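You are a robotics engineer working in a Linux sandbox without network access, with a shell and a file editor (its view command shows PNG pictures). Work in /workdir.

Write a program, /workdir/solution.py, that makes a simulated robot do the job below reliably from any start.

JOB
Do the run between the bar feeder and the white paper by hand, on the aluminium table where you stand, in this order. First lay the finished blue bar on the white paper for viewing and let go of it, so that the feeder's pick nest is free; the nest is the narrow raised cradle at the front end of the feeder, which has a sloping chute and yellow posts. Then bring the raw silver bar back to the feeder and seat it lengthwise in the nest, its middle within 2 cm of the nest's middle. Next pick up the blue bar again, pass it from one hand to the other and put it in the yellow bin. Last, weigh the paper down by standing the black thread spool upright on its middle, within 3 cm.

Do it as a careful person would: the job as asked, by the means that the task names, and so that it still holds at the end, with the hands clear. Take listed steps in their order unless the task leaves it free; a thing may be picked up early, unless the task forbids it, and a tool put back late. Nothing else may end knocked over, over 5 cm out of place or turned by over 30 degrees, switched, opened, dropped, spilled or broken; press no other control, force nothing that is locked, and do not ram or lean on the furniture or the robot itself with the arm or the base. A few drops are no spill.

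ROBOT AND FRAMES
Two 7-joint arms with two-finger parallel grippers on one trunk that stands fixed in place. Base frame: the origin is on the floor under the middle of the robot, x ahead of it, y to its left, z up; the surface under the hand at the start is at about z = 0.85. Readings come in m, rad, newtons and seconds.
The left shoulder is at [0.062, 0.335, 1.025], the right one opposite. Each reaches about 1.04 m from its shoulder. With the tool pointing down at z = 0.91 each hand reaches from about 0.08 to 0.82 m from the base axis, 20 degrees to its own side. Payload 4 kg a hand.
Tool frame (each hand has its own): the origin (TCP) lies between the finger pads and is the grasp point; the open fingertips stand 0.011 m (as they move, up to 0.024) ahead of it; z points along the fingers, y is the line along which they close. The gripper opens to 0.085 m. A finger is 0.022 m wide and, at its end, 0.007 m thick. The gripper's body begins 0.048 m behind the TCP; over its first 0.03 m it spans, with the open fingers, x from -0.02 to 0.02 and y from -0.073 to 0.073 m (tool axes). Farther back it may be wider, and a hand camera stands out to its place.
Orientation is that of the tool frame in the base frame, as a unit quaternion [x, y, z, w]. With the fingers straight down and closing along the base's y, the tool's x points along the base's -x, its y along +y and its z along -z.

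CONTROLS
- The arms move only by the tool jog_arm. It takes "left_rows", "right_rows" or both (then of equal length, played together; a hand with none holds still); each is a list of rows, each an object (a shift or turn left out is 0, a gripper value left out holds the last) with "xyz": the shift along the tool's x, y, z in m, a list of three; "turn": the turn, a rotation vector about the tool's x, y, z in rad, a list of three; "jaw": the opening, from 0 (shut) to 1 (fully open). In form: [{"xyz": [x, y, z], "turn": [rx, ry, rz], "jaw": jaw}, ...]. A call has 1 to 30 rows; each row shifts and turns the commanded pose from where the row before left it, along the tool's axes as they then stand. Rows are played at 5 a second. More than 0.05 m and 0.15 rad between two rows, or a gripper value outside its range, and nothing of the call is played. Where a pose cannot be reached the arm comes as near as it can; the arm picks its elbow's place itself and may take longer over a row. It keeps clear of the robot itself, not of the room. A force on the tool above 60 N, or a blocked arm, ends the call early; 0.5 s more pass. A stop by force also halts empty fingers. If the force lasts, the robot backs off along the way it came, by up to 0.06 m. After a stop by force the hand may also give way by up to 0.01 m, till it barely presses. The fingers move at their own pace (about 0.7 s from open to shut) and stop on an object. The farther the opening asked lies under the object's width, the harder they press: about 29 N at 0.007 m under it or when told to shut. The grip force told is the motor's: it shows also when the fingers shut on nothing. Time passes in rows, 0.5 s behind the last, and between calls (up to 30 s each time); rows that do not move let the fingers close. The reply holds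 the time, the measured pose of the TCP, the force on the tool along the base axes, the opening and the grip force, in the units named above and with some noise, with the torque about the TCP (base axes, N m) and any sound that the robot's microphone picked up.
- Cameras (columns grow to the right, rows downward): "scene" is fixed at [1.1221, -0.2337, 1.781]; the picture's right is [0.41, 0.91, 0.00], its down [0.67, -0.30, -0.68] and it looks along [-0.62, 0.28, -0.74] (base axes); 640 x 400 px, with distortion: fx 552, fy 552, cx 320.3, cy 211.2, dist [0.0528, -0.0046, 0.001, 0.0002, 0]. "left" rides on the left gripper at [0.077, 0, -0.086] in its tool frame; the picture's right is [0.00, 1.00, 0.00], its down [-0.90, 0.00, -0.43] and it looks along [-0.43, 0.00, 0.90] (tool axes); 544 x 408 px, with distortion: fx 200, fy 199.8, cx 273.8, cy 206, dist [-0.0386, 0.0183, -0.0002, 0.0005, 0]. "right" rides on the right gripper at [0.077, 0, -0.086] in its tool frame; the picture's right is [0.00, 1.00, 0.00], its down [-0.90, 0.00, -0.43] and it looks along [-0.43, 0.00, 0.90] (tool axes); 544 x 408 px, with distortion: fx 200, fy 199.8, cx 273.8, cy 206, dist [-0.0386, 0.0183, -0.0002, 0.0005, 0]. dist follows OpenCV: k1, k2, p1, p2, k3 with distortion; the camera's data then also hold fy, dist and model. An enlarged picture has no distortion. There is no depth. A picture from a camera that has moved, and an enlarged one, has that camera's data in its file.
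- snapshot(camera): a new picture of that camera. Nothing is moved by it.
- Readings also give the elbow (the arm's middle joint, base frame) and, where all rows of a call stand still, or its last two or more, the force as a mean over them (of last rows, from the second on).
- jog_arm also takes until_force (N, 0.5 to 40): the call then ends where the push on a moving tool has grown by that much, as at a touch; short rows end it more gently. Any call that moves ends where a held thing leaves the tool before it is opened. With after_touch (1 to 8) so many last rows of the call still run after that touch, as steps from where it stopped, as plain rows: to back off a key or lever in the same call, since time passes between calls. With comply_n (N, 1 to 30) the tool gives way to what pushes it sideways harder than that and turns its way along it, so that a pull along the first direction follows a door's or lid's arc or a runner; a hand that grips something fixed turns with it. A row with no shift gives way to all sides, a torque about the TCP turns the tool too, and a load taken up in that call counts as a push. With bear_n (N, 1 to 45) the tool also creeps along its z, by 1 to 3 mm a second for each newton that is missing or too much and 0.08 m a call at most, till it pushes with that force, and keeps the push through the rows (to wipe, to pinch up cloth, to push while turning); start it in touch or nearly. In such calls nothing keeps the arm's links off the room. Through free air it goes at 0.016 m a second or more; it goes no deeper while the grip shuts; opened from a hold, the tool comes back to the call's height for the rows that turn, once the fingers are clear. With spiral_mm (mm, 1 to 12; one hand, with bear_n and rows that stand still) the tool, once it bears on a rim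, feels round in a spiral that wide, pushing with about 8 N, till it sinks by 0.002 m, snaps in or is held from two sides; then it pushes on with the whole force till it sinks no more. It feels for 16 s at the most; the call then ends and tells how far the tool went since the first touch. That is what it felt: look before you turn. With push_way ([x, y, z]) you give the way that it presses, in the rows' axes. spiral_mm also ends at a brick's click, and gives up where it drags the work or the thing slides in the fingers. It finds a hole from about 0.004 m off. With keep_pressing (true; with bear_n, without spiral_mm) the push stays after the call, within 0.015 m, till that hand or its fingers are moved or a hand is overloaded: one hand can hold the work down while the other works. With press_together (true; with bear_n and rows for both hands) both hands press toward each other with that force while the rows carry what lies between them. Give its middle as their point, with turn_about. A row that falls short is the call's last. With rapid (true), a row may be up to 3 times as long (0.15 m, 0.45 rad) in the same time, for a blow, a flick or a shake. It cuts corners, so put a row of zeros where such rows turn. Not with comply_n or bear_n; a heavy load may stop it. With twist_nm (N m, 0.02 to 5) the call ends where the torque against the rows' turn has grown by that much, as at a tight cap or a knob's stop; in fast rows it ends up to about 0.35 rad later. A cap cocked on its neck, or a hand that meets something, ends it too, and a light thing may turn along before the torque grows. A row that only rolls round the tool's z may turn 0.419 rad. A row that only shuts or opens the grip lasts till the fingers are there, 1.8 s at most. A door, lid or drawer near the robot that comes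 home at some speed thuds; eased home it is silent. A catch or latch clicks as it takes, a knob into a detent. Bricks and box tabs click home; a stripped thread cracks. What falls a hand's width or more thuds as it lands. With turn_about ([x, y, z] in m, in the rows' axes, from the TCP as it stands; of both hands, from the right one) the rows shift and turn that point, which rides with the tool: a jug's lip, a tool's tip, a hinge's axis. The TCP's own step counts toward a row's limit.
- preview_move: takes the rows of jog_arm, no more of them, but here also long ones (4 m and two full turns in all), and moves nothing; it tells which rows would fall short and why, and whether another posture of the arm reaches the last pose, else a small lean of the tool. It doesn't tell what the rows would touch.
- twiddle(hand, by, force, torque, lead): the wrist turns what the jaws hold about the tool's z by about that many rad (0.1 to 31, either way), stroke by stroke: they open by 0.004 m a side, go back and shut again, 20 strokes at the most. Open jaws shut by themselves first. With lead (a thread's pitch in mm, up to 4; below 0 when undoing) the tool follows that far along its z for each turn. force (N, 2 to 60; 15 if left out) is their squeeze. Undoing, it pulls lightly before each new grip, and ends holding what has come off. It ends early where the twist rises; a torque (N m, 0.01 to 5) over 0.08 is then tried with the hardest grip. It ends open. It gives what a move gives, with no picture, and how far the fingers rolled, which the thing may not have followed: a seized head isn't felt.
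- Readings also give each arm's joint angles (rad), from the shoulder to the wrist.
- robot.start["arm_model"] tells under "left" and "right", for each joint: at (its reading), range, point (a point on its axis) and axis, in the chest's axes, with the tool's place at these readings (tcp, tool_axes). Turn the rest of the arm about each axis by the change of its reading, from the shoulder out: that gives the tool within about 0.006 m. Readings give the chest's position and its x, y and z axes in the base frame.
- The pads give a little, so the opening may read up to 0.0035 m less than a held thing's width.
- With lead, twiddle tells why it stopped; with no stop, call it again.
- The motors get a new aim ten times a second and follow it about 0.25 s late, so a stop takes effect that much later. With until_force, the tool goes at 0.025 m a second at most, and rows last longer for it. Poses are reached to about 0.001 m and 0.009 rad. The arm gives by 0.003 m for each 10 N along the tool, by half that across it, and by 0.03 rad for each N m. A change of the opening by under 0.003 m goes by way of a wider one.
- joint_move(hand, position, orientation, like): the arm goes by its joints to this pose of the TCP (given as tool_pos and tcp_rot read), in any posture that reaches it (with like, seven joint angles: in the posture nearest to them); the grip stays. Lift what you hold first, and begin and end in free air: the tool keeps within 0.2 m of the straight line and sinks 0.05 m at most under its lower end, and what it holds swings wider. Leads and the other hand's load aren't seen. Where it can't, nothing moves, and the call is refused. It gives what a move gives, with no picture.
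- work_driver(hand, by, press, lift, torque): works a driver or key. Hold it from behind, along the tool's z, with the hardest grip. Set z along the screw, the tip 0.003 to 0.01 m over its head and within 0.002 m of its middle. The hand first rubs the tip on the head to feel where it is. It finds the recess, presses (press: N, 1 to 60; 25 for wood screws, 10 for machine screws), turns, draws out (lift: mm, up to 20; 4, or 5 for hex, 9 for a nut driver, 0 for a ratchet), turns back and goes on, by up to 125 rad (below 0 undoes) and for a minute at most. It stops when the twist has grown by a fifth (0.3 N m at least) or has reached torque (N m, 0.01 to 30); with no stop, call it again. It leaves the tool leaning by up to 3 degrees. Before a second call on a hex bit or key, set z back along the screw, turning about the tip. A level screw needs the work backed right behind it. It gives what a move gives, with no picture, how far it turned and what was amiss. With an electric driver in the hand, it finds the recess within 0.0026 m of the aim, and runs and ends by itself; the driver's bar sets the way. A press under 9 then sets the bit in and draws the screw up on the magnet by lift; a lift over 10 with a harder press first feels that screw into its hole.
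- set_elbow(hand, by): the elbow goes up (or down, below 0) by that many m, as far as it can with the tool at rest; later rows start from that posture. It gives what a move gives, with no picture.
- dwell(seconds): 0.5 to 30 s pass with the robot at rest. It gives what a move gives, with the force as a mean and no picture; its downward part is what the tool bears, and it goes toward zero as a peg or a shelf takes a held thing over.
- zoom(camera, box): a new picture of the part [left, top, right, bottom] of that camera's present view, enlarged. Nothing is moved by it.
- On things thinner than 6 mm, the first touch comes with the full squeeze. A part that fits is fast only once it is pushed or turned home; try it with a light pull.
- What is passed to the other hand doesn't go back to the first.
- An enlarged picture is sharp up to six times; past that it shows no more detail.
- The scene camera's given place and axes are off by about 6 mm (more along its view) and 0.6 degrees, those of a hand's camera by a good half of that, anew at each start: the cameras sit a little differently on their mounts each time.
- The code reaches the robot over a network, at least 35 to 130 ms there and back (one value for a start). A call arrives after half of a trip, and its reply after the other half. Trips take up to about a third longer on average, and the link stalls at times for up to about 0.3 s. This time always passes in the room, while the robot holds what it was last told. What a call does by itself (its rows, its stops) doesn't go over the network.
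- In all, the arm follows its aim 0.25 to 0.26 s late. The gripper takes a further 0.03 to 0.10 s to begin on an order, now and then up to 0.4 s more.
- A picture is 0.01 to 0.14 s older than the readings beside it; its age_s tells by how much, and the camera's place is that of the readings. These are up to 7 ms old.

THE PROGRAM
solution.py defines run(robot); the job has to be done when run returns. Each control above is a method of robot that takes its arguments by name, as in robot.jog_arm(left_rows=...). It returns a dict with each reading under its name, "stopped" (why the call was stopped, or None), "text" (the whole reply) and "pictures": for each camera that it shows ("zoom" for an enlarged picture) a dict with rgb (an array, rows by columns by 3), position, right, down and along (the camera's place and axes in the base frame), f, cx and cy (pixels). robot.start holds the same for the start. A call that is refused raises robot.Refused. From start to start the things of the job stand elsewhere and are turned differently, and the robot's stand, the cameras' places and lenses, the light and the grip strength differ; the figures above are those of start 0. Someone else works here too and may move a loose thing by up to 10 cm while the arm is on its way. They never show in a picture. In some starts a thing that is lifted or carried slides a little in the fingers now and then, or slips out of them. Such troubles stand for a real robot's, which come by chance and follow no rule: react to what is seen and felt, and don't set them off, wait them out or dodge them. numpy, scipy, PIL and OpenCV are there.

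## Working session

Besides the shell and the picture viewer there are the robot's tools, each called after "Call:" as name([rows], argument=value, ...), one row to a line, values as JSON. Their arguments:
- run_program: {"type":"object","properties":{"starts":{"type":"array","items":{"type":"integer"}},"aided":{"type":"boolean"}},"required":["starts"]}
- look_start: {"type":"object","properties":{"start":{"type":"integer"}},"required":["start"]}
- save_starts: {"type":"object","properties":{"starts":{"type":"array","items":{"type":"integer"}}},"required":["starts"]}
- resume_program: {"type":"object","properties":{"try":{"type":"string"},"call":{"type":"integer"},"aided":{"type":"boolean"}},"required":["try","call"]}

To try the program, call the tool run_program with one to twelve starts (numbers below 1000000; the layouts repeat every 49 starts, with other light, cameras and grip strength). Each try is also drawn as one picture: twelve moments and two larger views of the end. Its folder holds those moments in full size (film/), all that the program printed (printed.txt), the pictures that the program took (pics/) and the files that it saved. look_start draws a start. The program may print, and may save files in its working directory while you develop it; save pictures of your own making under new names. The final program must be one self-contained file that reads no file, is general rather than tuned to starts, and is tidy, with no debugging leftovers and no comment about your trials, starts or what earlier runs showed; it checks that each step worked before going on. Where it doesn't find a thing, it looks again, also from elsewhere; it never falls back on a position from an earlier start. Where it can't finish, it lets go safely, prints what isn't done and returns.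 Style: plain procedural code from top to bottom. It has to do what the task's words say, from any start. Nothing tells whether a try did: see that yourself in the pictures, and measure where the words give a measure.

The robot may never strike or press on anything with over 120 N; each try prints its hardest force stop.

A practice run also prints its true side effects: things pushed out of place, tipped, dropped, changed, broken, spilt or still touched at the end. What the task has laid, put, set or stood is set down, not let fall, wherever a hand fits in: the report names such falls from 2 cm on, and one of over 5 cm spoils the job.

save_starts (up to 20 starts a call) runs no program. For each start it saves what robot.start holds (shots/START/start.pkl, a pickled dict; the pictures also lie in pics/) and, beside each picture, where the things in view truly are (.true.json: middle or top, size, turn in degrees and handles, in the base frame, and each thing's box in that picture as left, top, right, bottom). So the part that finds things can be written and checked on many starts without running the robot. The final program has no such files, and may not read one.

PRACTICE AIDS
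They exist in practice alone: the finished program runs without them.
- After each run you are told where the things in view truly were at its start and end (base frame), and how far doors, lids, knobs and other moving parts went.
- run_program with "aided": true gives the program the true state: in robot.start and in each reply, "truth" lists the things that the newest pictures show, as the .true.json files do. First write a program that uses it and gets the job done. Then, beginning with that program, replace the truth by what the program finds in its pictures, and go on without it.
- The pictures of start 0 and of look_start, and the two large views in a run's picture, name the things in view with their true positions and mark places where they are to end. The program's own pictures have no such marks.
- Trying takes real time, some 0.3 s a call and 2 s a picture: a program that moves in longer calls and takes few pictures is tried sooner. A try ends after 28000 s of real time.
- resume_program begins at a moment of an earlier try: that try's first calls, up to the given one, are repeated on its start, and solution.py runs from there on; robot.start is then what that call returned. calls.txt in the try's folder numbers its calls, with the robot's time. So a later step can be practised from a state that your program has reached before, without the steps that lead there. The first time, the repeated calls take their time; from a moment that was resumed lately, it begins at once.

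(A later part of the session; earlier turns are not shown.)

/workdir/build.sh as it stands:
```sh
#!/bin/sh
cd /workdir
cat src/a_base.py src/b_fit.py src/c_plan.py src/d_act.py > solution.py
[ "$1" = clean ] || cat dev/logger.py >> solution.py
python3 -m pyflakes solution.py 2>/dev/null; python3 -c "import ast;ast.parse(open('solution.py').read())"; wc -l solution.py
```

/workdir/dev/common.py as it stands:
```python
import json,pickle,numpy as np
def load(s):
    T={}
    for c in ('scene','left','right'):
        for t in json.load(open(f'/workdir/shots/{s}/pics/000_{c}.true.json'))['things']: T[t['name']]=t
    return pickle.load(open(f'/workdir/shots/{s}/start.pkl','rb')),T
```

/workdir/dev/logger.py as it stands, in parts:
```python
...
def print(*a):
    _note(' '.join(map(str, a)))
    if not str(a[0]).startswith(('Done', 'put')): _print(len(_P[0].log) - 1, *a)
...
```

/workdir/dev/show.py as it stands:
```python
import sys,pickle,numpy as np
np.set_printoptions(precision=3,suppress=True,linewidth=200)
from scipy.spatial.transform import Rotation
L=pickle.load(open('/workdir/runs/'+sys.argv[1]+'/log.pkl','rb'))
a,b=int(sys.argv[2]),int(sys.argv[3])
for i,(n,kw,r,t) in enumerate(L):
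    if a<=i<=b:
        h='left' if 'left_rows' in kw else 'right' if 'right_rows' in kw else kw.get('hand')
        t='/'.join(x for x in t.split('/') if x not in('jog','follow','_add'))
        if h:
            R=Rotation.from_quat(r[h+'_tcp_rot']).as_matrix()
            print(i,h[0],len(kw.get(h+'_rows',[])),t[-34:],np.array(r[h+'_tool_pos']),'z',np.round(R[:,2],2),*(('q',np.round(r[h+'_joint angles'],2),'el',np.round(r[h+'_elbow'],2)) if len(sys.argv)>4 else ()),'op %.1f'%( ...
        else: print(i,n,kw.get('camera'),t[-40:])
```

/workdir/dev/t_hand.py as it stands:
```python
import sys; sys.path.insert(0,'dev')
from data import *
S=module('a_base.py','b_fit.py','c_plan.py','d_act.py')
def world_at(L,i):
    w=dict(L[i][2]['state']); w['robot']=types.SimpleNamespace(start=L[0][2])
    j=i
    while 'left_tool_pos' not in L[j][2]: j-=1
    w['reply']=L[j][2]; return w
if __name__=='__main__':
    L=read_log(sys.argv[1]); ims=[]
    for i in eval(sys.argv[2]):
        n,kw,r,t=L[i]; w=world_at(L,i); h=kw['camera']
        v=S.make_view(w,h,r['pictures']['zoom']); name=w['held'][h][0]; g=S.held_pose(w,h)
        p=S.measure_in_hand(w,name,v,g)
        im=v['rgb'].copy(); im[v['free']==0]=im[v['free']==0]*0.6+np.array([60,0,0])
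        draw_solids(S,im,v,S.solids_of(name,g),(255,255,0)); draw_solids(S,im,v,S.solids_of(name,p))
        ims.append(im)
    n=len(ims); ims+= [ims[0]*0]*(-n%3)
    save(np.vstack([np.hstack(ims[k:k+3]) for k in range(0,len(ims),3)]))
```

View /workdir/runs/011_start28/film.png

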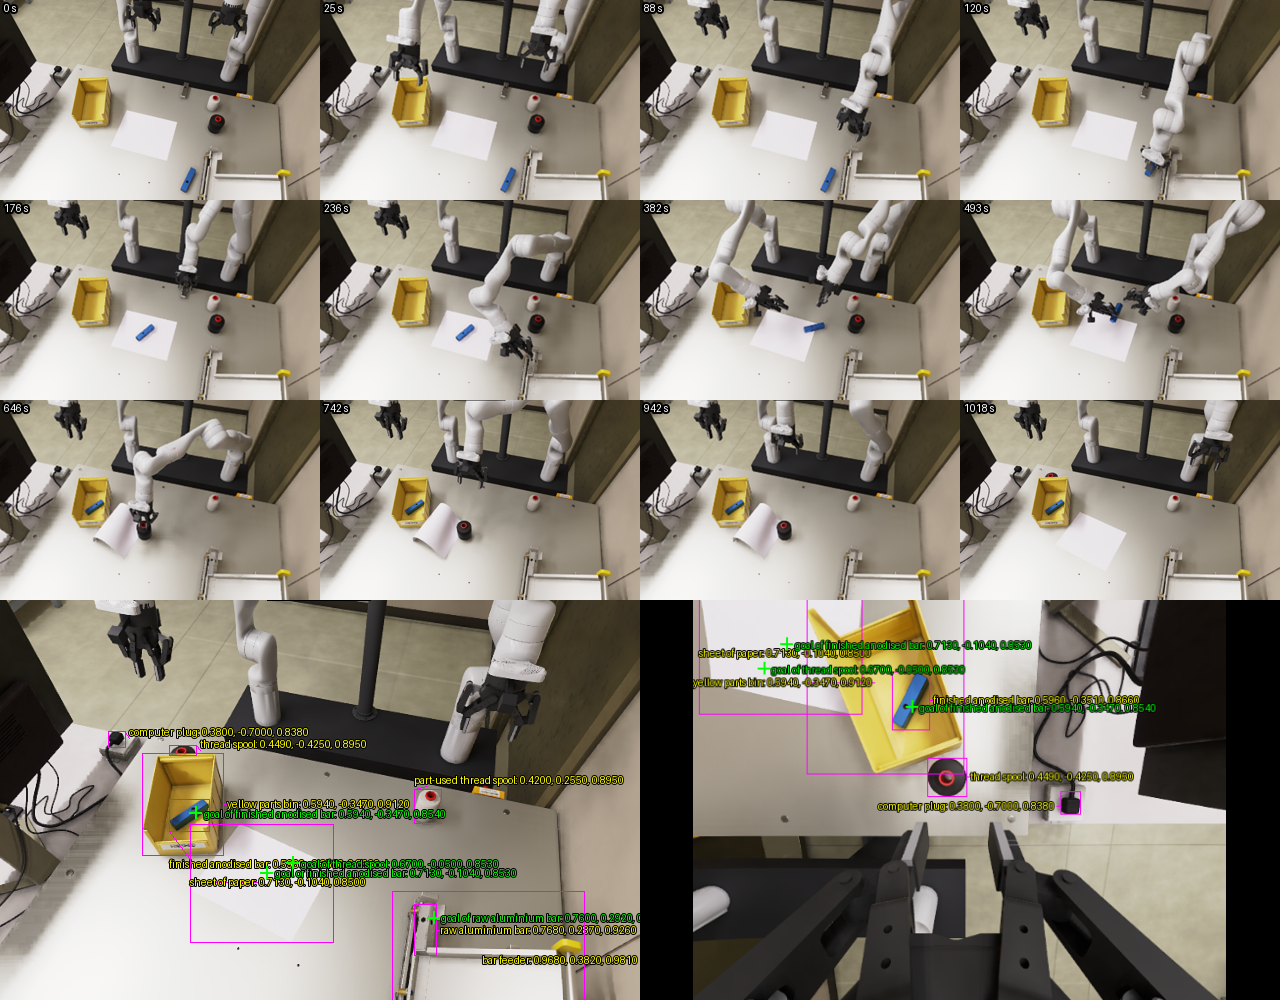

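```bash
cd /workdir; python3 dev/show.py 011_start28 222 232; cat dev/pic.py | head -40; ls runs/011_start28/ runs/011_start28/film; python3 - <<'EOF'
import pickle
L=pickle.load(open('/workdir/runs/011_start28/log.pkl','rb'))
for i in (226,227): print(L[i][2]['text'][:700]); print(len(L[i][1].get('left_rows',[])))
EOF
```

```text
222 l 2 d_spool_on_paper/bring/pick/travel [0.544 0.282 0.982] z [ 0.13  0.22 -0.97] op 85.4 F [0. 0. 0.] 
223 l 21 ol_on_paper/bring/pick/creep/creep [0.544 0.283 0.908] z [ 0.13  0.22 -0.97] op 85.4 F [-0.  0. -1.] 
224 l 2 ol_on_paper/bring/pick/set_opening [0.544 0.283 0.908] z [ 0.13  0.22 -0.97] op 69.8 F [-2.  1. -0.] 
225 l 11 ol_on_paper/bring/pick/creep/creep [0.546 0.282 0.952] z [ 0.12  0.22 -0.97] op 69.8 F [ 0.  0. -1.] 
226 l 14 nd_spool_on_paper/bring/put/travel [ 0.669 -0.05   0.956] z [ 0.26 -0.   -0.97] op 26.2 F [-2.  3.  7.] 
227 l 2 paper/bring/put/travel/set_opening [ 0.67  -0.05   0.956] z [ 0.26 -0.   -0.97] op 85.0 F [ 0.  0. -0.] 
228 l 7 r/bring/locate/look_closely/travel [ 0.55  -0.049  1.095] z [ 0.34 -0.02 -0.94] op 85.0 F [ 0. -0.  0.] 
229 zoom left per/bring/locate/look_closely/close_view
230 snapshot scene er/bring/locate/places_to_look/wide_view
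231 snapshot left er/bring/locate/places_to_look/wide_view
232 l 7 r/bring/locate/look_closely/travel [ 0.372 -0.111  1.133] z [ 0.  0. -1.] op 85.0 F [ 0.  1. -0.] 
import sys; sys.path.insert(0,'/workdir/dev')
from t_hand import *
# usage: pic.py cols scale run:call[:thing,thing] ...
ims=[];cache={}
for a in sys.argv[3:]:
    path,i,*names=a.split(':');i=int(i);path='/workdir/runs/'+path
    if path not in cache: cache={path:read_log(path)}
    L=cache[path];n,kw,r,t=L[i];w=world_at(L,i);cam=kw['camera'];v=S.make_view(w,cam,list(r['pictures'].values())[0]);im=v['rgb'].copy()
    for nm in (names[0].split(',') if names else []):
        nm=[k for k in list(w['things'])+[x[0] for x in w['held'].values()] if k.startswith(nm)]
        if nm: P=w['things'].get(nm[0]);P=S.held_pose(w,cam) if P is None else P;draw_solids(S,im,v,S.solids_of(nm[0],P) or [(P,S.PAPER,0.)])
    ims.append(im)
save(mont(ims,int(sys.argv[1]),float(sys.argv[2]),[a.split('start')[1] for a in sys.argv[3:]]))
runs/011_start28/:
calls.txt
events.txt
film
film.png
log.pkl
pics
printed.txt
solution.py

runs/011_start28/film:
00_0s.png
01_25s.png
02_88s.png
03_120s.png
04_176s.png
05_236s.png
06_382s.png
07_493s.png
08_646s.png
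09_742s.png
10_942s.png
11_1018s.png
time: 646.1
left_tool_pos: [0.6695, -0.0501, 0.9563]
left_tcp_rot: [0.991, -0.022, 0.131, -0.002]
left_force: [-1.7, 2.9, 6.6]
left_torque: [0.14, 0.1, -0.03]
left_opening: 0.0262
left_grip_force: 33.2
left_joint angles: [0.485, 0.972, -0.459, 0.689, 0.56, 1.349, -0.752]
left_elbow: [0.3676, 0.1755, 1.2652]
right_tool_pos: [0.418, -0.4505, 1.1799]
right_tcp_rot: [0.991, -0.002, 0.131, -0.001]
right_force: [-0.6, -0.4, -0.3]
right_torque: [-0.01, 0.02, 0.0]
right_opening: 0.0403
right_grip_force: 0.1
right_joint angles: [0.211, -0.047, 0.593, 1.504, -0.073, 1.431, 0.384]
right_elbow: [0.0446, -0.3394, 1.4442]
left joints allow a turn about the tool's z of: [4.014, -2.443]
chest position: [-0.
14
time: 648.2
left_tool_pos: [0.6698, -0.0499, 0.9559]
left_tcp_rot: [0.991, -0.023, 0.13, -0.002]
left_force: [0.2, 0.5, -0.1]
left_mean force: [0.19, 0.11, -0.06]
left_torque: [-0.01, -0.01, 0.02]
left_opening: 0.085
left_grip_force: 0.2
left_joint angles: [0.485, 0.974, -0.457, 0.688, 0.559, 1.349, -0.749]
left_elbow: [0.3676, 0.1755, 1.2652]
right_tool_pos: [0.4182, -0.4506, 1.1799]
right_tcp_rot: [0.991, -0.001, 0.131, -0.001]
right_force: [-0.6, 0.1, -0.3]
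right_mean force: [-0.08, 0.25, 0.03]
right_torque: [-0.01, -0.01, -0.01]
right_opening: 0.0403
right_grip_force: 0.1
right_joint angles: [0.211, -0.047, 0.593, 1.504, -0.073, 1.431, 0.384]
right_elbow: [0.0446, -0.3394, 1.4442]
left j
2
```

View /workdir/runs/011_start39/film.png

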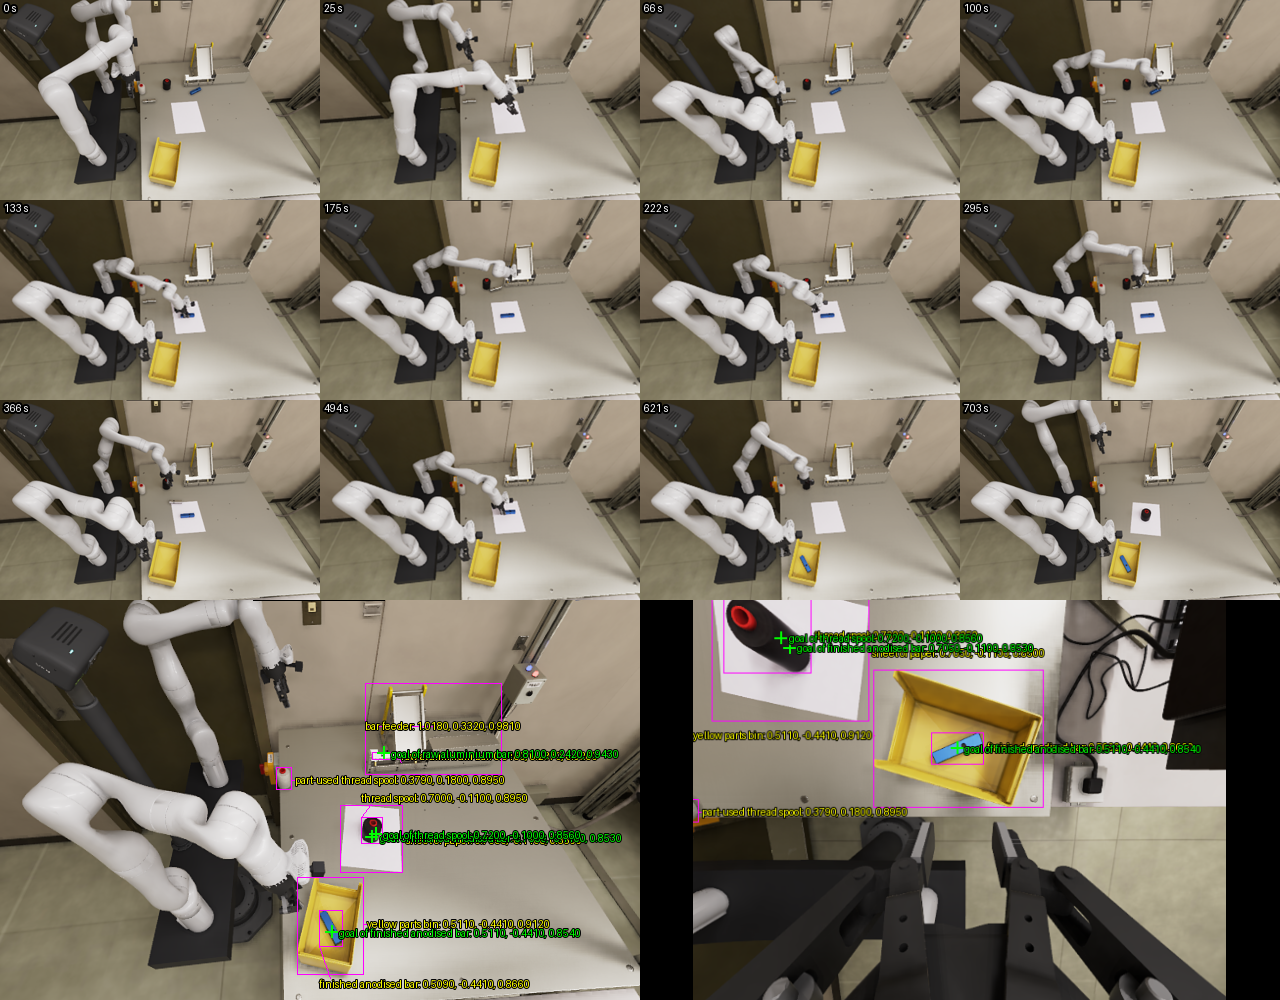

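```bash
cd /workdir; python3 dev/show.py 011_start30 104 128; python3 - <<'EOF'
import pickle
L=pickle.load(open('/workdir/runs/011_start30/log.pkl','rb'))
for i in (106,107,126,127):
    print(i,[l for l in L[i][2]['text'].split('\n') if not l.startswith(('left','chest','right_j','right_e','right_t','right j'))])
print(L[126][1])
EOF
grep -c slipped runs/009*/events.txt; grep -B3 -A3 "slipped out of the right" runs/009*/events.txt runs/011_start{28,38,5}/events.txt | grep -v "^--" | cut -c1-130 | grep -i "measure blue\|slipped"
```

```text
104 l 26 pass_blue_bar_to_bin/park/travel [0.42  0.319 1.181] z [ 0.26  0.   -0.97] op 52.5 F [-1. -1.  0.] 
105 r 30 s_blue_bar_to_bin/bring/put/travel [ 0.584 -0.27   1.079] z [ 0.22 -0.07 -0.97] op 24.8 F [-0. -0. -2.] 
106 r 17 s_blue_bar_to_bin/bring/put/travel [ 0.586 -0.464  1.03 ] z [-0.   -0.26 -0.97] op 0.0 F [ 1.  0. -1.] STOP
107 r 2 o_bin/bring/put/travel/set_opening [ 0.586 -0.464  1.03 ] z [-0.   -0.26 -0.97] op 40.1 F [-0.  1.  0.] 
108 r 5 here_on/locate/look_closely/travel [ 0.567 -0.378  1.034] z [-0.04 -0.17 -0.98] op 40.1 F [-0. -0. -0.] 
109 zoom right /where_on/locate/look_closely/close_view
110 r 9 here_on/locate/look_closely/travel [ 0.445 -0.405  0.994] z [ 0.33 -0.09 -0.94] op 40.1 F [ 0.  0. -1.] 
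111 zoom right /where_on/locate/look_closely/close_view
112 r 21 here_on/locate/look_closely/travel [ 0.522 -0.615  1.052] z [ 0.08  0.33 -0.94] op 40.1 F [-0. -0. -0.] 
113 zoom right /where_on/locate/look_closely/close_view
114 r 2 _bar_to_bin/bring/pick/set_opening [ 0.522 -0.615  1.053] z [ 0.08  0.33 -0.94] op 40.8 F [ 0. -0.  0.] 
115 r 30 _blue_bar_to_bin/bring/pick/travel [ 0.59  -0.447  1.08 ] z [ 0.03 -0.25 -0.97] op 40.8 F [-1. -1. -0.] 
116 r 7 _blue_bar_to_bin/bring/pick/travel [ 0.59  -0.458  0.931] z [ 0.02 -0.26 -0.97] op 40.8 F [1. 1. 0.] 
117 r 2 _blue_bar_to_bin/bring/pick/travel [ 0.592 -0.454  0.931] z [ 0.02 -0.26 -0.97] op 40.8 F [-0. -0.  0.] 
118 zoom right _bar_to_bin/bring/pick/glance/close_view
119 r 2 _blue_bar_to_bin/bring/pick/travel [ 0.59  -0.455  0.929] z [ 0.03 -0.26 -0.97] op 40.8 F [ 0.  0. -1.] 
120 r 2 _blue_bar_to_bin/bring/pick/travel [ 0.589 -0.453  0.931] z [ 0.02 -0.25 -0.97] op 40.8 F [-0. -0. -0.] 
121 r 2 _blue_bar_to_bin/bring/pick/travel [ 0.589 -0.454  0.93 ] z [ 0.02 -0.26 -0.97] op 40.8 F [-1.  1. -1.] 
122 r 15 _bar_to_bin/bring/pick/creep/creep [ 0.589 -0.452  0.88 ] z [ 0.02 -0.26 -0.97] op 40.8 F [-0. -0. -0.] 
123 r 2 _bar_to_bin/bring/pick/set_opening [ 0.589 -0.452  0.881] z [ 0.02 -0.26 -0.97] op 24.7 F [-0.  0.  1.] 
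124 r 11 _bar_to_bin/bring/pick/creep/creep [ 0.588 -0.455  0.926] z [ 0.03 -0.26 -0.97] op 24.7 F [-0.  0. -2.] 
125 zoom right _to_bin/bring/pick/check_grip/close_view
126 r 5 s_blue_bar_to_bin/bring/put/travel [ 0.581 -0.469  1.018] z [-0.   -0.27 -0.96] op 0.0 F [-0. -0.  1.] STOP
127 r 2 o_bin/bring/put/travel/set_opening [ 0.581 -0.469  1.018] z [-0.   -0.27 -0.96] op 39.9 F [ 0.  1. -0.] 
128 r 5 here_on/locate/look_closely/travel [ 0.562 -0.377  1.032] z [-0.04 -0.17 -0.98] op 39.9 F [1. 1. 1.] 
106 ['time: 313.5', 'right_force: [0.7, 0.2, -1.1]', 'right_opening: 0.0', 'right_grip_force: 17.2', 'heard: thud', 'stopped in row 17 (right hand): the held thing left the tool; the commanded pose is now the measured one']
107 ['time: 314.9', 'right_force: [-0.1, 0.8, 0.1]', 'right_mean force: [0.05, -0.01, -0.13]', 'right_opening: 0.0401', 'right_grip_force: 0.1']
126 ['time: 371.1', 'right_force: [-0.3, -0.2, 0.6]', 'right_opening: 0.0', 'right_grip_force: 15.3', 'stopped in row 5 (right hand): the held thing left the tool; the commanded pose is now the measured one']
127 ['time: 372.6', 'right_force: [0.0, 0.6, -0.3]', 'right_mean force: [0.12, -0.18, -0.01]', 'right_opening: 0.0399', 'right_grip_force: 0.0']
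{'right_rows': [{'xyz': [0.005088673490949769, 0.0008732466948350169, -0.012030637334511818], 'turn': [-0.004734321220888456, 6.801641614772797e-05, 0.009578619222558852]}, {'xyz': [0.012744738208421591, 0.0022035159752606948, -0.030065343297701053], 'turn': [-0.01183097448674461, 0.00038575068589950215, 0.023946302122321586]}, {'xyz': [0.01280969312757363, 0.0022530690480419002, -0.03003404974533386], 'turn': [-0.011816925926527845, 0.0006936625604622564, 0.02394634559604163]}, {'xyz': [0.005154013934344226, 0.000920049180137772, -0.011999293405563383], 'turn': [-0.004720836688097201, 0.00036356617754625944, 0.009578660956938373]}, {'xyz': [0, 0, 0]}]}
runs/009_start0/events.txt:0
runs/009_start1/events.txt:3
runs/009_start13/events.txt:1
runs/009_start16/events.txt:4
runs/009_start18/events.txt:0
runs/009_start2/events.txt:0
runs/009_start21/events.txt:0
runs/009_start32/events.txt:0
runs/009_start35/events.txt:0
runs/009_start4/events.txt:3
runs/009_start6/events.txt:3
runs/009_start8/events.txt:0
runs/009_start1/events.txt:156 Trouble: the blue bar slipped out of the right hand.
runs/009_start1/events.txt-163 measure blue bar x3 None sc 0.48
runs/009_start1/events.txt-171 measure blue bar x3 err [1 1 0] sc 0.52
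runs/009_start6/events.txt:140 Trouble: the blue bar slipped out of the right hand.
runs/009_start6/events.txt-147 measure blue bar x3 err [0 0 0] sc 0.70
runs/009_start6/events.txt-150 measure blue bar x1 err [0 1 0] sc 0.55
runs/009_start6/events.txt:158 Trouble: the blue bar slipped out of the right hand.
runs/009_start6/events.txt-165 measure blue bar x3 err [1 0 0] sc 0.60
runs/009_start6/events.txt-168 measure blue bar x1 err [0 0 0] sc 0.60
runs/011_start28/events.txt:176 Trouble: the blue bar slipped out of the right hand.
runs/011_start28/events.txt-182 measure blue bar x3 None sc 0.60
runs/011_start28/events.txt-190 measure blue bar x3 [ 0.554 -0.057  0.862] sc 0.69
runs/011_start38/events.txt:124 Trouble: the blue bar slipped out of the right hand.
runs/011_start38/events.txt-130 measure blue bar x3 [ 0.414 -0.375  0.867] sc 0.65
runs/011_start38/events.txt-134 measure blue bar x1 [ 0.414 -0.375  0.867] sc 0.44
runs/011_start5/events.txt:173 Trouble: the blue bar slipped out of the right hand.
runs/011_start5/events.txt-179 measure blue bar x3 None sc 0.57
runs/011_start5/events.txt-187 measure blue bar x3 [ 0.677 -0.001  0.862] sc 0.62
```

```bash
cd /workdir; awk '$1<=97' runs/011_start30/events.txt | cut -c1-130; awk '$1>=112 && $1<=150' runs/011_start38/events.txt | cut -c1-130;  python3 dev/show.py 011_start38 120 124; python3 dev/show.py 009_start6 154 158; python3 dev/show.py 011_start30 140 156
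```

```text
9 mount [-0.4 -2.3 -2.5]
17 mount [-1.8  1.2 -3.6]
19 measure bin x1 [ 0.579 -0.462  0.85 ] sc 0.50
21 measure bin x1 [ 0.578 -0.462  0.85 ] sc 0.60
26 measure feeder x2 [0.76  0.186 0.926] sc 0.41
30 measure raw bar x2 [0.507 0.119 0.862] sc 0.58
30 Done: find the things on the table.
32 measure paper x1 [ 0.666 -0.148  0.85 ] sc 0.60
38 measure blue bar x3 [0.76  0.187 0.925] sc 0.66
38 pick blue bar by left for paper: p-22 a0.0 h7.4 op 52 in [ 0.  -0.6  0.8] out [ 0.  -0.6  0.8]
41 measure blue bar x1 [0.76  0.187 0.925] sc 0.59
46 in hand blue bar [0.761 0.159 0.96 ] sc 0.53 moved [0. 1.] -0 deg
48 in hand blue bar [ 0.667 -0.147  0.906] sc 0.54 moved [ 0. -1.] 0 deg
53 STOP row 9 (left hand) touch
53 put blue bar paper True 0.1 [-0.4, 0.1, 0.0]
56 measure blue bar x1 [ 0.665 -0.148  0.862] sc 0.62
58 measure paper x1 [ 0.667 -0.147  0.85 ] sc 0.59
58 Done: lay the blue bar on the paper.
58 pick raw bar by left for nest: p-22 a-8.0 h7.4 op 52 in [0. 0. 1.] out [0. 0. 1.]
62 measure raw bar x1 [0.508 0.119 0.862] sc 0.57
69 in hand raw bar [0.508 0.118 0.907] sc 0.48 moved [ 1. -1.] -2 deg
71 in hand raw bar [0.769 0.159 0.962] sc 0.54 moved [-0. -1.] 0 deg
76 STOP row 8 (left hand) touch
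76 put raw bar nest True 0.5 [0.2, -0.4, -0.4]
79 measure raw bar x1 [0.767 0.187 0.927] sc 0.56
79 Done: seat the raw bar in the nest.
79 pick blue bar by left for other hand: p-15 a-32.0 h4.5 op 52 in [0. 0. 1.] out [0. 0. 1.]
83 measure blue bar x1 [ 0.665 -0.148  0.862] sc 0.63
90 in hand blue bar [ 0.665 -0.147  0.907] sc 0.59 moved [-0. -1.] 1 deg
91 in hand blue bar [ 0.665 -0.147  0.907] sc 0.59 moved [ 0. -0.] 0 deg
91 handover p-15 a0.0 h4.5
96 in hand blue bar [ 0.536 -0.032  0.951] sc 0.55 moved [-0. -0.] -0 deg
119 in hand blue bar [ 0.413 -0.373  1.001] sc 0.50 moved [ 0. -1.] 0 deg
120 measure bin x1 [ 0.413 -0.375  0.85 ] sc 0.44
123 STOP row 10 (right hand): the held thing left the tool
124 Trouble: the blue bar slipped out of the right hand.
130 measure blue bar x3 [ 0.414 -0.375  0.867] sc 0.65
130 pick blue bar by right for bin: p7 a16.0 h5.4 op 52 in [0. 0. 1.] out [0. 0. 1.]
134 measure blue bar x1 [ 0.414 -0.375  0.867] sc 0.44
139 in hand blue bar [ 0.414 -0.374  0.912] sc 0.45 moved [0. 0.] -0 deg
141 in hand blue bar [ 0.413 -0.375  1.003] sc 0.50 moved [-0. -0.] 0 deg
142 measure bin x1 [ 0.413 -0.375  0.85 ] sc 0.44
148 STOP row 8 (right hand) touch
148 put blue bar bin True -0.4 [-0.1, -0.1, -0.7]
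120 snapshot right ue_bar_to_bin/bring/put/glance/wide_view
121 r 2 s_blue_bar_to_bin/bring/put/travel [ 0.426 -0.364  1.023] z [-0.1  -0.09 -0.99] op 24.9 F [-1.  0. -3.] 
122 r 30 e_bar_to_bin/bring/put/creep/creep [ 0.427 -0.364  0.937] z [-0.09 -0.08 -0.99] op 24.9 F [-0.  0. -1.] 
123 r 17 e_bar_to_bin/bring/put/creep/creep [ 0.427 -0.365  0.915] z [-0.1  -0.09 -0.99] op 0.0 F [ 1. -0. -1.] STOP
124 r 2 /bring/put/creep/creep/set_opening [ 0.427 -0.365  0.915] z [-0.1  -0.09 -0.99] op 40.2 F [0. 0. 0.] 
154 r 15 s_blue_bar_to_bin/bring/pick/creep [0.452 0.018 0.881] z [ 0.11  0.23 -0.97] op 52.3 F [0. 0. 1.] 
155 r 2 _bar_to_bin/bring/pick/set_opening [0.452 0.018 0.882] z [ 0.11  0.23 -0.97] op 24.6 F [-1.  1. -0.] 
156 r 11 s_blue_bar_to_bin/bring/pick/creep [0.452 0.019 0.925] z [ 0.12  0.23 -0.97] op 24.6 F [-0. -0. -1.] 
157 zoom right _to_bin/bring/pick/check_grip/close_view
158 r 30 s_blue_bar_to_bin/bring/put/travel [ 0.465 -0.047  1.08 ] z [ 0.15  0.19 -0.97] op 0.2 F [ 0. -1. -1.] STOP
140 r 15 _bar_to_bin/bring/pick/creep/creep [ 0.58  -0.475  0.886] z [ 0.03 -0.26 -0.97] op 51.8 F [ 0. -0.  0.] 
141 r 2 _bar_to_bin/bring/pick/set_opening [ 0.58  -0.475  0.886] z [ 0.03 -0.26 -0.96] op 25.0 F [ 0. -0.  1.] 
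142 r 11 _bar_to_bin/bring/pick/creep/creep [ 0.579 -0.475  0.93 ] z [ 0.03 -0.26 -0.96] op 25.0 F [ 0. -0. -1.] 
143 zoom right _to_bin/bring/pick/check_grip/close_view
144 r 7 s_blue_bar_to_bin/bring/put/travel [ 0.583 -0.472  1.023] z [ 0.06 -0.26 -0.96] op 25.0 F [-1.  0. -1.] 
145 zoom right r_to_bin/bring/put/check_grip/close_view
146 snapshot right ue_bar_to_bin/bring/put/glance/wide_view
147 r 2 s_blue_bar_to_bin/bring/put/travel [ 0.584 -0.47   1.022] z [ 0.06 -0.26 -0.96] op 25.0 F [-0. -1. -2.] 
148 r 2 s_blue_bar_to_bin/bring/put/travel [ 0.583 -0.472  1.021] z [ 0.06 -0.26 -0.96] op 25.0 F [-0. -0. -1.] 
149 r 2 s_blue_bar_to_bin/bring/put/travel [ 0.584 -0.471  1.022] z [ 0.05 -0.26 -0.96] op 25.0 F [ 0. -0. -2.] 
150 r 30 e_bar_to_bin/bring/put/creep/creep [ 0.585 -0.47   0.936] z [ 0.06 -0.26 -0.96] op 25.0 F [-0.  0. -2.] 
151 r 17 e_bar_to_bin/bring/put/creep/creep [ 0.583 -0.472  0.893] z [ 0.05 -0.26 -0.96] op 25.0 F [ 1. -0. -2.] 
152 r 27 e_bar_to_bin/bring/put/creep/creep [ 0.583 -0.472  0.887] z [ 0.05 -0.26 -0.96] op 25.0 F [ 0.  0. -1.] STOP
153 r 2 o_bin/bring/put/let_go/set_opening [ 0.583 -0.472  0.887] z [ 0.06 -0.26 -0.96] op 40.6 F [0. 0. 0.] 
154 r 30 ng/put/let_go/withdraw/creep/creep [ 0.585 -0.472  1.022] z [ 0.06 -0.26 -0.96] op 40.6 F [-0. -0.  0.] 
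155 zoom right to_bin/in_bin/where_on/glance/close_view
156 r 17 pass_blue_bar_to_bin/park/travel [ 0.419 -0.449  1.181] z [ 0.26 -0.   -0.97] op 40.6 F [ 1. -0.  0.] 
```

```bash
cd /workdir; cat > solution.py <<'EOF'
def run(robot):
    robot.dwell(seconds=3)
EOF
sed -n '104,110p;124,130p' runs/011_start30/calls.txt | cut -c1-120; awk '$1<=52' runs/011_start36/events.txt | cut -c1-130; awk '$1>=150' runs/011_start3/events.txt | cut -c1-130
```

```text
104 299.9 s jog_arm
105 309.5 s jog_arm
106 313.5 s jog_arm
107 314.9 s jog_arm
108 318.3 s jog_arm
109 318.4 s zoom
110 322.4 s jog_arm
124 360.4 s jog_arm
125 360.6 s zoom
126 371.1 s jog_arm
127 372.6 s jog_arm
128 376.1 s jog_arm
129 376.2 s zoom
130 382.1 s jog_arm
9 mount [ 1.2 -4.  -0.6]
17 mount [ 2.5 -0.3 -2.4]
23 measure bin x1 [ 0.441 -0.212  0.85 ] sc 0.56
25 measure bin x1 [ 0.442 -0.213  0.85 ] sc 0.56
25 Trouble: there is no clear way for the right hand.
34 mount [ 0.  0. -0.]
42 mount [-0. -0.  0.]
48 measure bin x1 [ 0.441 -0.211  0.85 ] sc 0.55
50 measure bin x1 [ 0.442 -0.214  0.85 ] sc 0.58
50 Trouble: there is no clear way for the right hand.
150 in hand blue bar [0.752 0.104 0.907] sc 0.54 moved [ 2. -1.] -4 deg
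154 in hand blue bar [0.59  0.02  0.909] sc 0.53 moved [-0.  0.] -0 deg
159 STOP row 9 (right hand) touch
159 put blue bar clear spot True 2.0 [-0.1, 0.1, 0.0]
161 pick blue bar by right for bin: p-30 a32.0 h6.2 op 52 in [0. 0. 1.] out [0. 0. 1.]
164 measure blue bar x1 [0.589 0.019 0.862] sc 0.51
169 in hand blue bar [0.591 0.019 0.908] sc 0.52 moved [0. 0.] -3 deg
171 in hand blue bar [0.671 0.06  0.907] sc 0.53 moved [ 0. -0.] -0 deg
176 STOP row 7 (right hand) touch
176 put blue bar clear spot True 2.0 [-1.0, 1.5, 1.1]
178 Trouble: the blue bar can't be brought to the bin.
179 measure blue bar x1 [0.669 0.06  0.862] sc 0.65
179 pick blue bar by right for bin: p-30 a32.0 h6.2 op 52 in [0. 0. 1.] out [0. 0. 1.]
182 measure blue bar x1 [0.671 0.06  0.862] sc 0.51
188 in hand blue bar [0.669 0.059 0.904] sc 0.55 moved [-3. -2.] -1 deg
193 Trouble: the right arm can't get there.
198 Trouble: the right arm can't get there.
203 Trouble: the right arm can't get there.
208 Trouble: the right arm can't get there.
212 in hand blue bar [ 0.868 -0.397  0.974] sc 0.45 moved [ 1. 12.] 14 deg
215 in hand blue bar [ 0.843 -0.5    0.992] sc 0.47 moved [ 0. -0.] -0 deg
216 measure bin x1 [ 0.86 -0.49  0.85] sc 0.51
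222 STOP row 6 (right hand) touch
222 put blue bar bin True 2.9 [-0.1, 0.6, -0.3]
225 measure blue bar x1 [ 0.877 -0.463  0.866] sc 0.71
226 Done: pass the blue bar to the other hand and put it in the bin.
228 measure paper x1 [ 0.82  -0.146  0.85 ] sc 0.59
232 measure black spool x2 [0.589 0.397 0.895] sc 0.59
232 pick black spool by left for paper: p-45 a9.9 h8.1 op 85 in [0. 0. 1.] out [0. 0. 1.]
236 measure black spool x1 [0.589 0.397 0.895] sc 0.59
247 STOP row 9 (left hand) touch
247 put black spool paper True 0.5 [-0.8, 0.4, 1.3]
250 measure black spool x1 [ 0.819 -0.145  0.895] sc 0.59
252 measure paper x1 [ 0.821 -0.147  0.85 ] sc 0.58
252 Done: stand the black spool on the paper.
```

Call:
resume_program(try="011_start30", call=107)

```text
start 30: the program ran to its end; ended at 318 s after 1 calls; force stops 0; side effects: finished anodised bar was let fall 5 cm into its place; picture: runs/012_start30/film.png
truly, at the start (base frame, m): finished anodised bar middle [0.761, 0.187, 0.926], turned -90.0 degrees; sheet of paper middle [0.668, -0.148, 0.85]; raw aluminium bar middle [0.508, 0.119, 0.862], turned -90.0 degrees; bar feeder middle [0.968, 0.282, 0.981], turned -90.0 degrees; done bin top [0.578, -0.461, 0.854], turned -40.0 degrees; thread spool middle [0.518, 0.296, 0.895], turned -114.0 degrees; part-used thread spool middle [0.369, 0.13, 0.895], turned -90.0 degrees
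truly, at the end (base frame, m): finished anodised bar middle [0.585, -0.45, 0.866], turned -96.0 degrees; sheet of paper middle [0.668, -0.148, 0.85]; raw aluminium bar middle [0.767, 0.187, 0.926], turned -90.0 degrees; bar feeder middle [0.968, 0.282, 0.981], turned -90.0 degrees; done bin top [0.578, -0.461, 0.854], turned -40.0 degrees; thread spool middle [0.518, 0.296, 0.895], turned -114.0 degrees; yellow parts bin middle [0.578, -0.461, 0.912], turned -40.0 degrees; part-used thread spool middle [0.369, 0.13, 0.895], turned -90.0 degrees; power lead middle [0.586, -0.801, 0.836]; desk computer middle [0.772, -0.825, 1.074], turned -90.0 degrees; computer plug middle [0.38, -0.8, 0.838], turned -90.0 degrees; network lead middle [0.87, -0.774, 0.887]
truly, parts that move: feeder ram slides from 0 (shut) to 124 (open) mm: 0 at the start, 0 to 0 on the way, 0 at the end; main switch turns from 0 (shut) to 90 (open) degrees: 90 at the start, 90 to 90 on the way, 90 at the end
```

Call:
resume_program(try="011_start30", call=127)

```text
start 30: the program ran to its end; ended at 375 s after 1 calls; force stops 0; side effects: finished bar was dropped, not set down; finished anodised bar was let fall 13 cm into its place; picture: runs/013_start30/film.png
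truly, at the start (base frame, m): finished anodised bar middle [0.761, 0.187, 0.926], turned -90.0 degrees; sheet of paper middle [0.668, -0.148, 0.85]; raw aluminium bar middle [0.508, 0.119, 0.862], turned -90.0 degrees; bar feeder middle [0.968, 0.282, 0.981], turned -90.0 degrees; done bin top [0.578, -0.461, 0.854], turned -40.0 degrees; thread spool middle [0.518, 0.296, 0.895], turned -114.0 degrees; part-used thread spool middle [0.369, 0.13, 0.895], turned -90.0 degrees
truly, at the end (base frame, m): finished anodised bar middle [0.579, -0.465, 0.866], turned -118.0 degrees; sheet of paper middle [0.668, -0.148, 0.85]; raw aluminium bar middle [0.767, 0.187, 0.926], turned -90.0 degrees; bar feeder middle [0.968, 0.282, 0.981], turned -90.0 degrees; done bin top [0.578, -0.461, 0.854], turned -40.0 degrees; thread spool middle [0.518, 0.296, 0.895], turned -114.0 degrees; yellow parts bin middle [0.578, -0.461, 0.912], turned -40.0 degrees; part-used thread spool middle [0.369, 0.13, 0.895], turned -90.0 degrees; power lead middle [0.586, -0.801, 0.836]; computer plug middle [0.38, -0.8, 0.838], turned -90.0 degrees; desk computer middle [0.772, -0.825, 1.074], turned -90.0 degrees
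```

Call:
resume_program(try="011_start30", call=105)

```text
start 30: the program ran to its end; ended at 313 s after 1 calls; force stops 0; side effects: finished bar is still touched; picture: runs/014_start30/film.png
truly, at the start (base frame, m): finished anodised bar middle [0.761, 0.187, 0.926], turned -90.0 degrees; sheet of paper middle [0.668, -0.148, 0.85]; raw aluminium bar middle [0.508, 0.119, 0.862], turned -90.0 degrees; bar feeder middle [0.968, 0.282, 0.981], turned -90.0 degrees; done bin top [0.578, -0.461, 0.854], turned -40.0 degrees; thread spool middle [0.518, 0.296, 0.895], turned -114.0 degrees; part-used thread spool middle [0.369, 0.13, 0.895], turned -90.0 degrees
truly, at the end (base frame, m): finished anodised bar middle [0.585, -0.27, 1.063], turned 115.0 degrees; sheet of paper middle [0.668, -0.148, 0.85]; raw aluminium bar middle [0.767, 0.187, 0.926], turned -90.0 degrees; bar feeder middle [0.968, 0.282, 0.981], turned -90.0 degrees; done bin top [0.578, -0.461, 0.854], turned -40.0 degrees; thread spool middle [0.518, 0.296, 0.895], turned -114.0 degrees; yellow parts bin middle [0.578, -0.461, 0.912], turned -40.0 degrees; part-used thread spool middle [0.369, 0.13, 0.895], turned -90.0 degrees
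truly, parts that move: feeder ram slides from 0 (shut) to 124 (open) mm: 0 at the start, 0 to 0 on the way, 0 at the end; main switch turns from 0 (shut) to 90 (open) degrees: 90 at the start, 90 to 90 on the way, 90 at the end
```

Call:
resume_program(try="011_start38", call=124)

```text
start 38: the program ran to its end; ended at 382 s after 1 calls; force stops 0; side effects: none; picture: runs/015_start38/film.png
truly, at the start (base frame, m): finished anodised bar middle [0.761, 0.287, 0.926], turned -90.0 degrees; sheet of paper middle [0.668, -0.048, 0.85]; raw aluminium bar middle [0.414, 0.105, 0.862], turned -90.0 degrees; bar feeder middle [0.968, 0.382, 0.981], turned -90.0 degrees; done bin top [0.414, -0.377, 0.854], turned -133.0 degrees; thread spool middle [0.525, 0.282, 0.895], turned -60.0 degrees; part-used thread spool middle [0.356, 0.23, 0.895], turned -90.0 degrees; yellow parts bin middle [0.414, -0.377, 0.912], turned -133.0 degrees
truly, at the end (base frame, m): finished anodised bar middle [0.413, -0.376, 0.866], turned -60.0 degrees; sheet of paper middle [0.668, -0.048, 0.85]; raw aluminium bar middle [0.768, 0.287, 0.926], turned -90.0 degrees; bar feeder middle [0.968, 0.382, 0.981], turned -90.0 degrees; done bin top [0.414, -0.377, 0.854], turned -133.0 degrees; thread spool middle [0.525, 0.282, 0.895], turned -60.0 degrees; yellow parts bin middle [0.414, -0.377, 0.912], turned -133.0 degrees; part-used thread spool middle [0.356, 0.23, 0.895], turned -90.0 degrees
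truly, parts that move: feeder ram slides from 0 (shut) to 124 (open) mm: 0 at the start, 0 to 0 on the way, 0 at the end; main switch turns from 0 (shut) to 90 (open) degrees: 90 at the start, 90 to 90 on the way, 90 at the end
```

```bash
cd /workdir; ./build.sh; awk '$1>=108 && $1<=150' runs/011_start3/events.txt | cut -c1-130; python3 dev/show.py 011_start3 189 216 q | cut -c1-200 | grep -v "zoom\|snap" | head -32; grep -h "handover\|bin" runs/00*_start3/events.txt; cd dev; python3 - <<'EOF'
import common,numpy as np
seen=set()
for k in range(40):
    st,T=common.load(k)
    f=np.array(T['bar feeder']['centre'])-[.207,.095,.055] if 'bar feeder' in T else None
    for n,t in T.items():
        if n not in seen and f is not None and 'centre' in t:
            seen.add(n);print(k,n,np.round((np.array(t['centre'])-f)*1e3),t.get('size'),t.get('yaw'))
EOF
```

```text
1689 solution.py
108 in hand blue bar [ 0.569 -0.018  0.936] sc 0.50 moved [ 0. -0.] -0 deg
119 in hand blue bar [ 0.833 -0.526  0.991] sc 0.51 moved [ 1. -2.] -0 deg
120 measure bin x1 [ 0.861 -0.487  0.85 ] sc 0.54
124 STOP row 5 (right hand) touch
124 put blue bar bin True 128.7 [-0.3, -0.2, -1.6]
127 measure bin x1 [ 0.861 -0.491  0.85 ] sc 0.55
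131 in hand blue bar [ 0.864 -0.409  0.974] sc 0.44 moved [ 1. 12.] 15 deg
134 in hand blue bar [0.75  0.099 0.908] sc 0.45 moved [ 0. -0.] -0 deg
139 STOP row 9 (right hand) touch
139 put blue bar clear spot True 0.8 [0.2, -1.1, 0.0]
141 pick blue bar by right for bin: p-30 a32.0 h6.2 op 52 in [0. 0. 1.] out [0. 0. 1.]
144 measure blue bar x1 [0.75  0.101 0.862] sc 0.43
150 in hand blue bar [0.752 0.104 0.907] sc 0.54 moved [ 2. -1.] -4 deg
189 r 27 s_blue_bar_to_bin/bring/put/travel [ 0.89  -0.39   1.021] z [ 0.48  0.05 -0.87] q [-0.11  1.18  0.12  0.04 -0.22  1.43  0.24] el [ 0.45 -0.38  1.18] op 24.5 F [-1.  0. -2.] 
190 r 4 s_blue_bar_to_bin/bring/put/travel [ 0.891 -0.389  1.02 ] z [ 0.48  0.06 -0.87] q [-0.11  1.19  0.11  0.03 -0.22  1.43  0.25] el [ 0.45 -0.38  1.18] op 24.5 F [-0.  1. -2.] 
191 r 4 s_blue_bar_to_bin/bring/put/travel [ 0.891 -0.391  1.02 ] z [ 0.48  0.05 -0.87] q [-0.11  1.19  0.11  0.03 -0.22  1.43  0.24] el [ 0.44 -0.38  1.18] op 24.5 F [-0.  0. -2.] 
192 r 4 s_blue_bar_to_bin/bring/put/travel [ 0.891 -0.392  1.019] z [ 0.49  0.05 -0.87] q [-0.11  1.19  0.11  0.03 -0.22  1.43  0.24] el [ 0.44 -0.38  1.18] op 24.5 F [-0.  0. -2.] 
193 r 4 s_blue_bar_to_bin/bring/put/travel [ 0.891 -0.392  1.02 ] z [ 0.49  0.05 -0.87] q [-0.11  1.19  0.11  0.03 -0.22  1.43  0.24] el [ 0.45 -0.38  1.18] op 24.5 F [-0. -0. -2.] 
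194 r 4 s_blue_bar_to_bin/bring/put/travel [ 0.892 -0.392  1.018] z [ 0.48  0.06 -0.87] q [-0.12  1.19  0.11  0.03 -0.22  1.42  0.25] el [ 0.45 -0.38  1.18] op 24.5 F [ 0. -0. -2.] 
195 r 4 s_blue_bar_to_bin/bring/put/travel [ 0.892 -0.392  1.019] z [ 0.49  0.06 -0.87] q [-0.12  1.19  0.11  0.03 -0.22  1.42  0.25] el [ 0.45 -0.38  1.18] op 24.5 F [-0.  0. -2.] 
196 r 4 s_blue_bar_to_bin/bring/put/travel [ 0.892 -0.392  1.018] z [ 0.49  0.05 -0.87] q [-0.11  1.19  0.11  0.04 -0.22  1.42  0.24] el [ 0.45 -0.38  1.18] op 24.5 F [ 0.  0. -1.] 
197 r 4 s_blue_bar_to_bin/bring/put/travel [ 0.892 -0.391  1.019] z [ 0.49  0.05 -0.87] q [-0.11  1.18  0.11  0.04 -0.22  1.42  0.24] el [ 0.45 -0.38  1.18] op 24.5 F [-0. -0. -2.] 
198 r 4 s_blue_bar_to_bin/bring/put/travel [ 0.892 -0.391  1.019] z [ 0.49  0.05 -0.87] q [-0.11  1.18  0.11  0.06 -0.22  1.41  0.25] el [ 0.45 -0.38  1.19] op 24.5 F [-0.  0. -1.] 
199 r 4 s_blue_bar_to_bin/bring/put/travel [ 0.892 -0.391  1.018] z [ 0.49  0.05 -0.87] q [-0.11  1.17  0.11  0.07 -0.22  1.4   0.25] el [ 0.45 -0.38  1.19] op 24.5 F [ 0. -0. -1.] 
200 r 4 s_blue_bar_to_bin/bring/put/travel [ 0.891 -0.392  1.018] z [ 0.48  0.05 -0.87] q [-0.12  1.19  0.12  0.03 -0.23  1.43  0.25] el [ 0.45 -0.38  1.18] op 24.5 F [-0.  1. -3.] 
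201 r 4 s_blue_bar_to_bin/bring/put/travel [ 0.892 -0.391  1.019] z [ 0.49  0.05 -0.87] q [-0.11  1.19  0.12  0.03 -0.23  1.43  0.24] el [ 0.45 -0.38  1.18] op 24.5 F [-0.  1. -2.] 
202 r 4 s_blue_bar_to_bin/bring/put/travel [ 0.892 -0.391  1.019] z [ 0.49  0.05 -0.87] q [-0.11  1.19  0.12  0.03 -0.23  1.42  0.24] el [ 0.45 -0.38  1.18] op 24.5 F [ 0.  0. -2.] 
203 r 4 s_blue_bar_to_bin/bring/put/travel [ 0.892 -0.393  1.019] z [ 0.49  0.05 -0.87] q [-0.12  1.18  0.12  0.04 -0.23  1.42  0.26] el [ 0.45 -0.38  1.18] op 24.5 F [ 1. -0. -1.] 
204 r 4 s_blue_bar_to_bin/bring/put/travel [ 0.892 -0.392  1.018] z [ 0.49  0.05 -0.87] q [-0.12  1.18  0.12  0.04 -0.23  1.42  0.25] el [ 0.45 -0.38  1.18] op 24.5 F [-0. -0. -1.] 
205 r 4 s_blue_bar_to_bin/bring/put/travel [ 0.892 -0.392  1.019] z [ 0.49  0.05 -0.87] q [-0.11  1.17  0.12  0.07 -0.23  1.4   0.25] el [ 0.44 -0.38  1.19] op 24.5 F [-0.  0. -2.] 
206 r 4 s_blue_bar_to_bin/bring/put/travel [ 0.892 -0.392  1.019] z [ 0.49  0.05 -0.87] q [-0.11  1.17  0.12  0.07 -0.23  1.4   0.25] el [ 0.44 -0.38  1.19] op 24.5 F [ 0. -0. -2.] 
207 r 4 s_blue_bar_to_bin/bring/put/travel [ 0.892 -0.392  1.019] z [ 0.49  0.05 -0.87] q [-0.11  1.17  0.12  0.07 -0.23  1.4   0.25] el [ 0.44 -0.38  1.19] op 24.5 F [ 0.  1. -1.] 
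208 r 4 s_blue_bar_to_bin/bring/put/travel [ 0.892 -0.392  1.019] z [ 0.49  0.05 -0.87] q [-0.11  1.18  0.12  0.06 -0.24  1.41  0.26] el [ 0.44 -0.38  1.18] op 24.5 F [-0.  0. -1.] 
209 r 4 s_blue_bar_to_bin/bring/put/travel [ 0.892 -0.392  1.019] z [ 0.49  0.05 -0.87] q [-0.11  1.18  0.12  0.06 -0.24  1.41  0.26] el [ 0.44 -0.38  1.18] op 24.5 F [ 0.  0. -2.] 
210 r 4 s_blue_bar_to_bin/bring/put/travel [ 0.893 -0.391  0.982] z [ 0.49  0.05 -0.87] q [-0.07  1.1   0.3   0.35 -0.42  1.21  0.32] el [ 0.43 -0.36  1.21] op 24.5 F [ 1. -0. -2.] 
211 r 2 s_blue_bar_to_bin/bring/put/travel [ 0.895 -0.393  0.982] z [ 0.47  0.05 -0.88] q [-0.08  1.14  0.31  0.25 -0.42  1.28  0.3 ] el [ 0.44 -0.37  1.2 ] op 24.5 F [-0. -1. -2.] 
213 r 13 s_blue_bar_to_bin/bring/put/travel [ 0.862 -0.484  1.007] z [ 0.53  0.44 -0.73] q [-0.43  1.18 -0.03  0.26 -0.65  1.37  1.1 ] el [ 0.41 -0.5   1.19] op 24.5 F [-0. -1. -2.] 
214 r 2 s_blue_bar_to_bin/bring/put/travel [ 0.863 -0.485  1.007] z [ 0.53  0.43 -0.73] q [-0.43  1.22 -0.02  0.15 -0.65  1.42  1.05] el [ 0.42 -0.5   1.17] op 24.5 F [-0.  0. -1.] 
19 measure bin x1 err [ 0 -2  0] sc 0.72
106 handover p-30 a40.0 h4.1
122 measure bin x1 err [-1  1  0] sc 0.73
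128 put blue bar bin True -0.8 [0.2, 0.7, -0.1]
132 Done: pass the blue bar to the other hand and put it in the bin.
0 finished anodised bar [ -66. -130.  -64.] [0.025, 0.105, 0.025] 70.0
0 sheet of paper [ -93. -335.  -76.] None None
0 raw aluminium bar [-305. -144.  -64.] [0.025, 0.105, 0.025] -90.0
0 bar feeder [207.  95.  55.] [0.266, 0.545, 0.262] -90.0
0 thread spool [-201.  180.  -31.] [0.071, 0.071, 0.09] -42.0
0 part-used thread spool [-431.  -57.  -31.] [0.057, 0.057, 0.09] -90.0
0 yellow parts bin [-338. -533.  -14.] [0.15, 0.235, 0.125] -148.0
```

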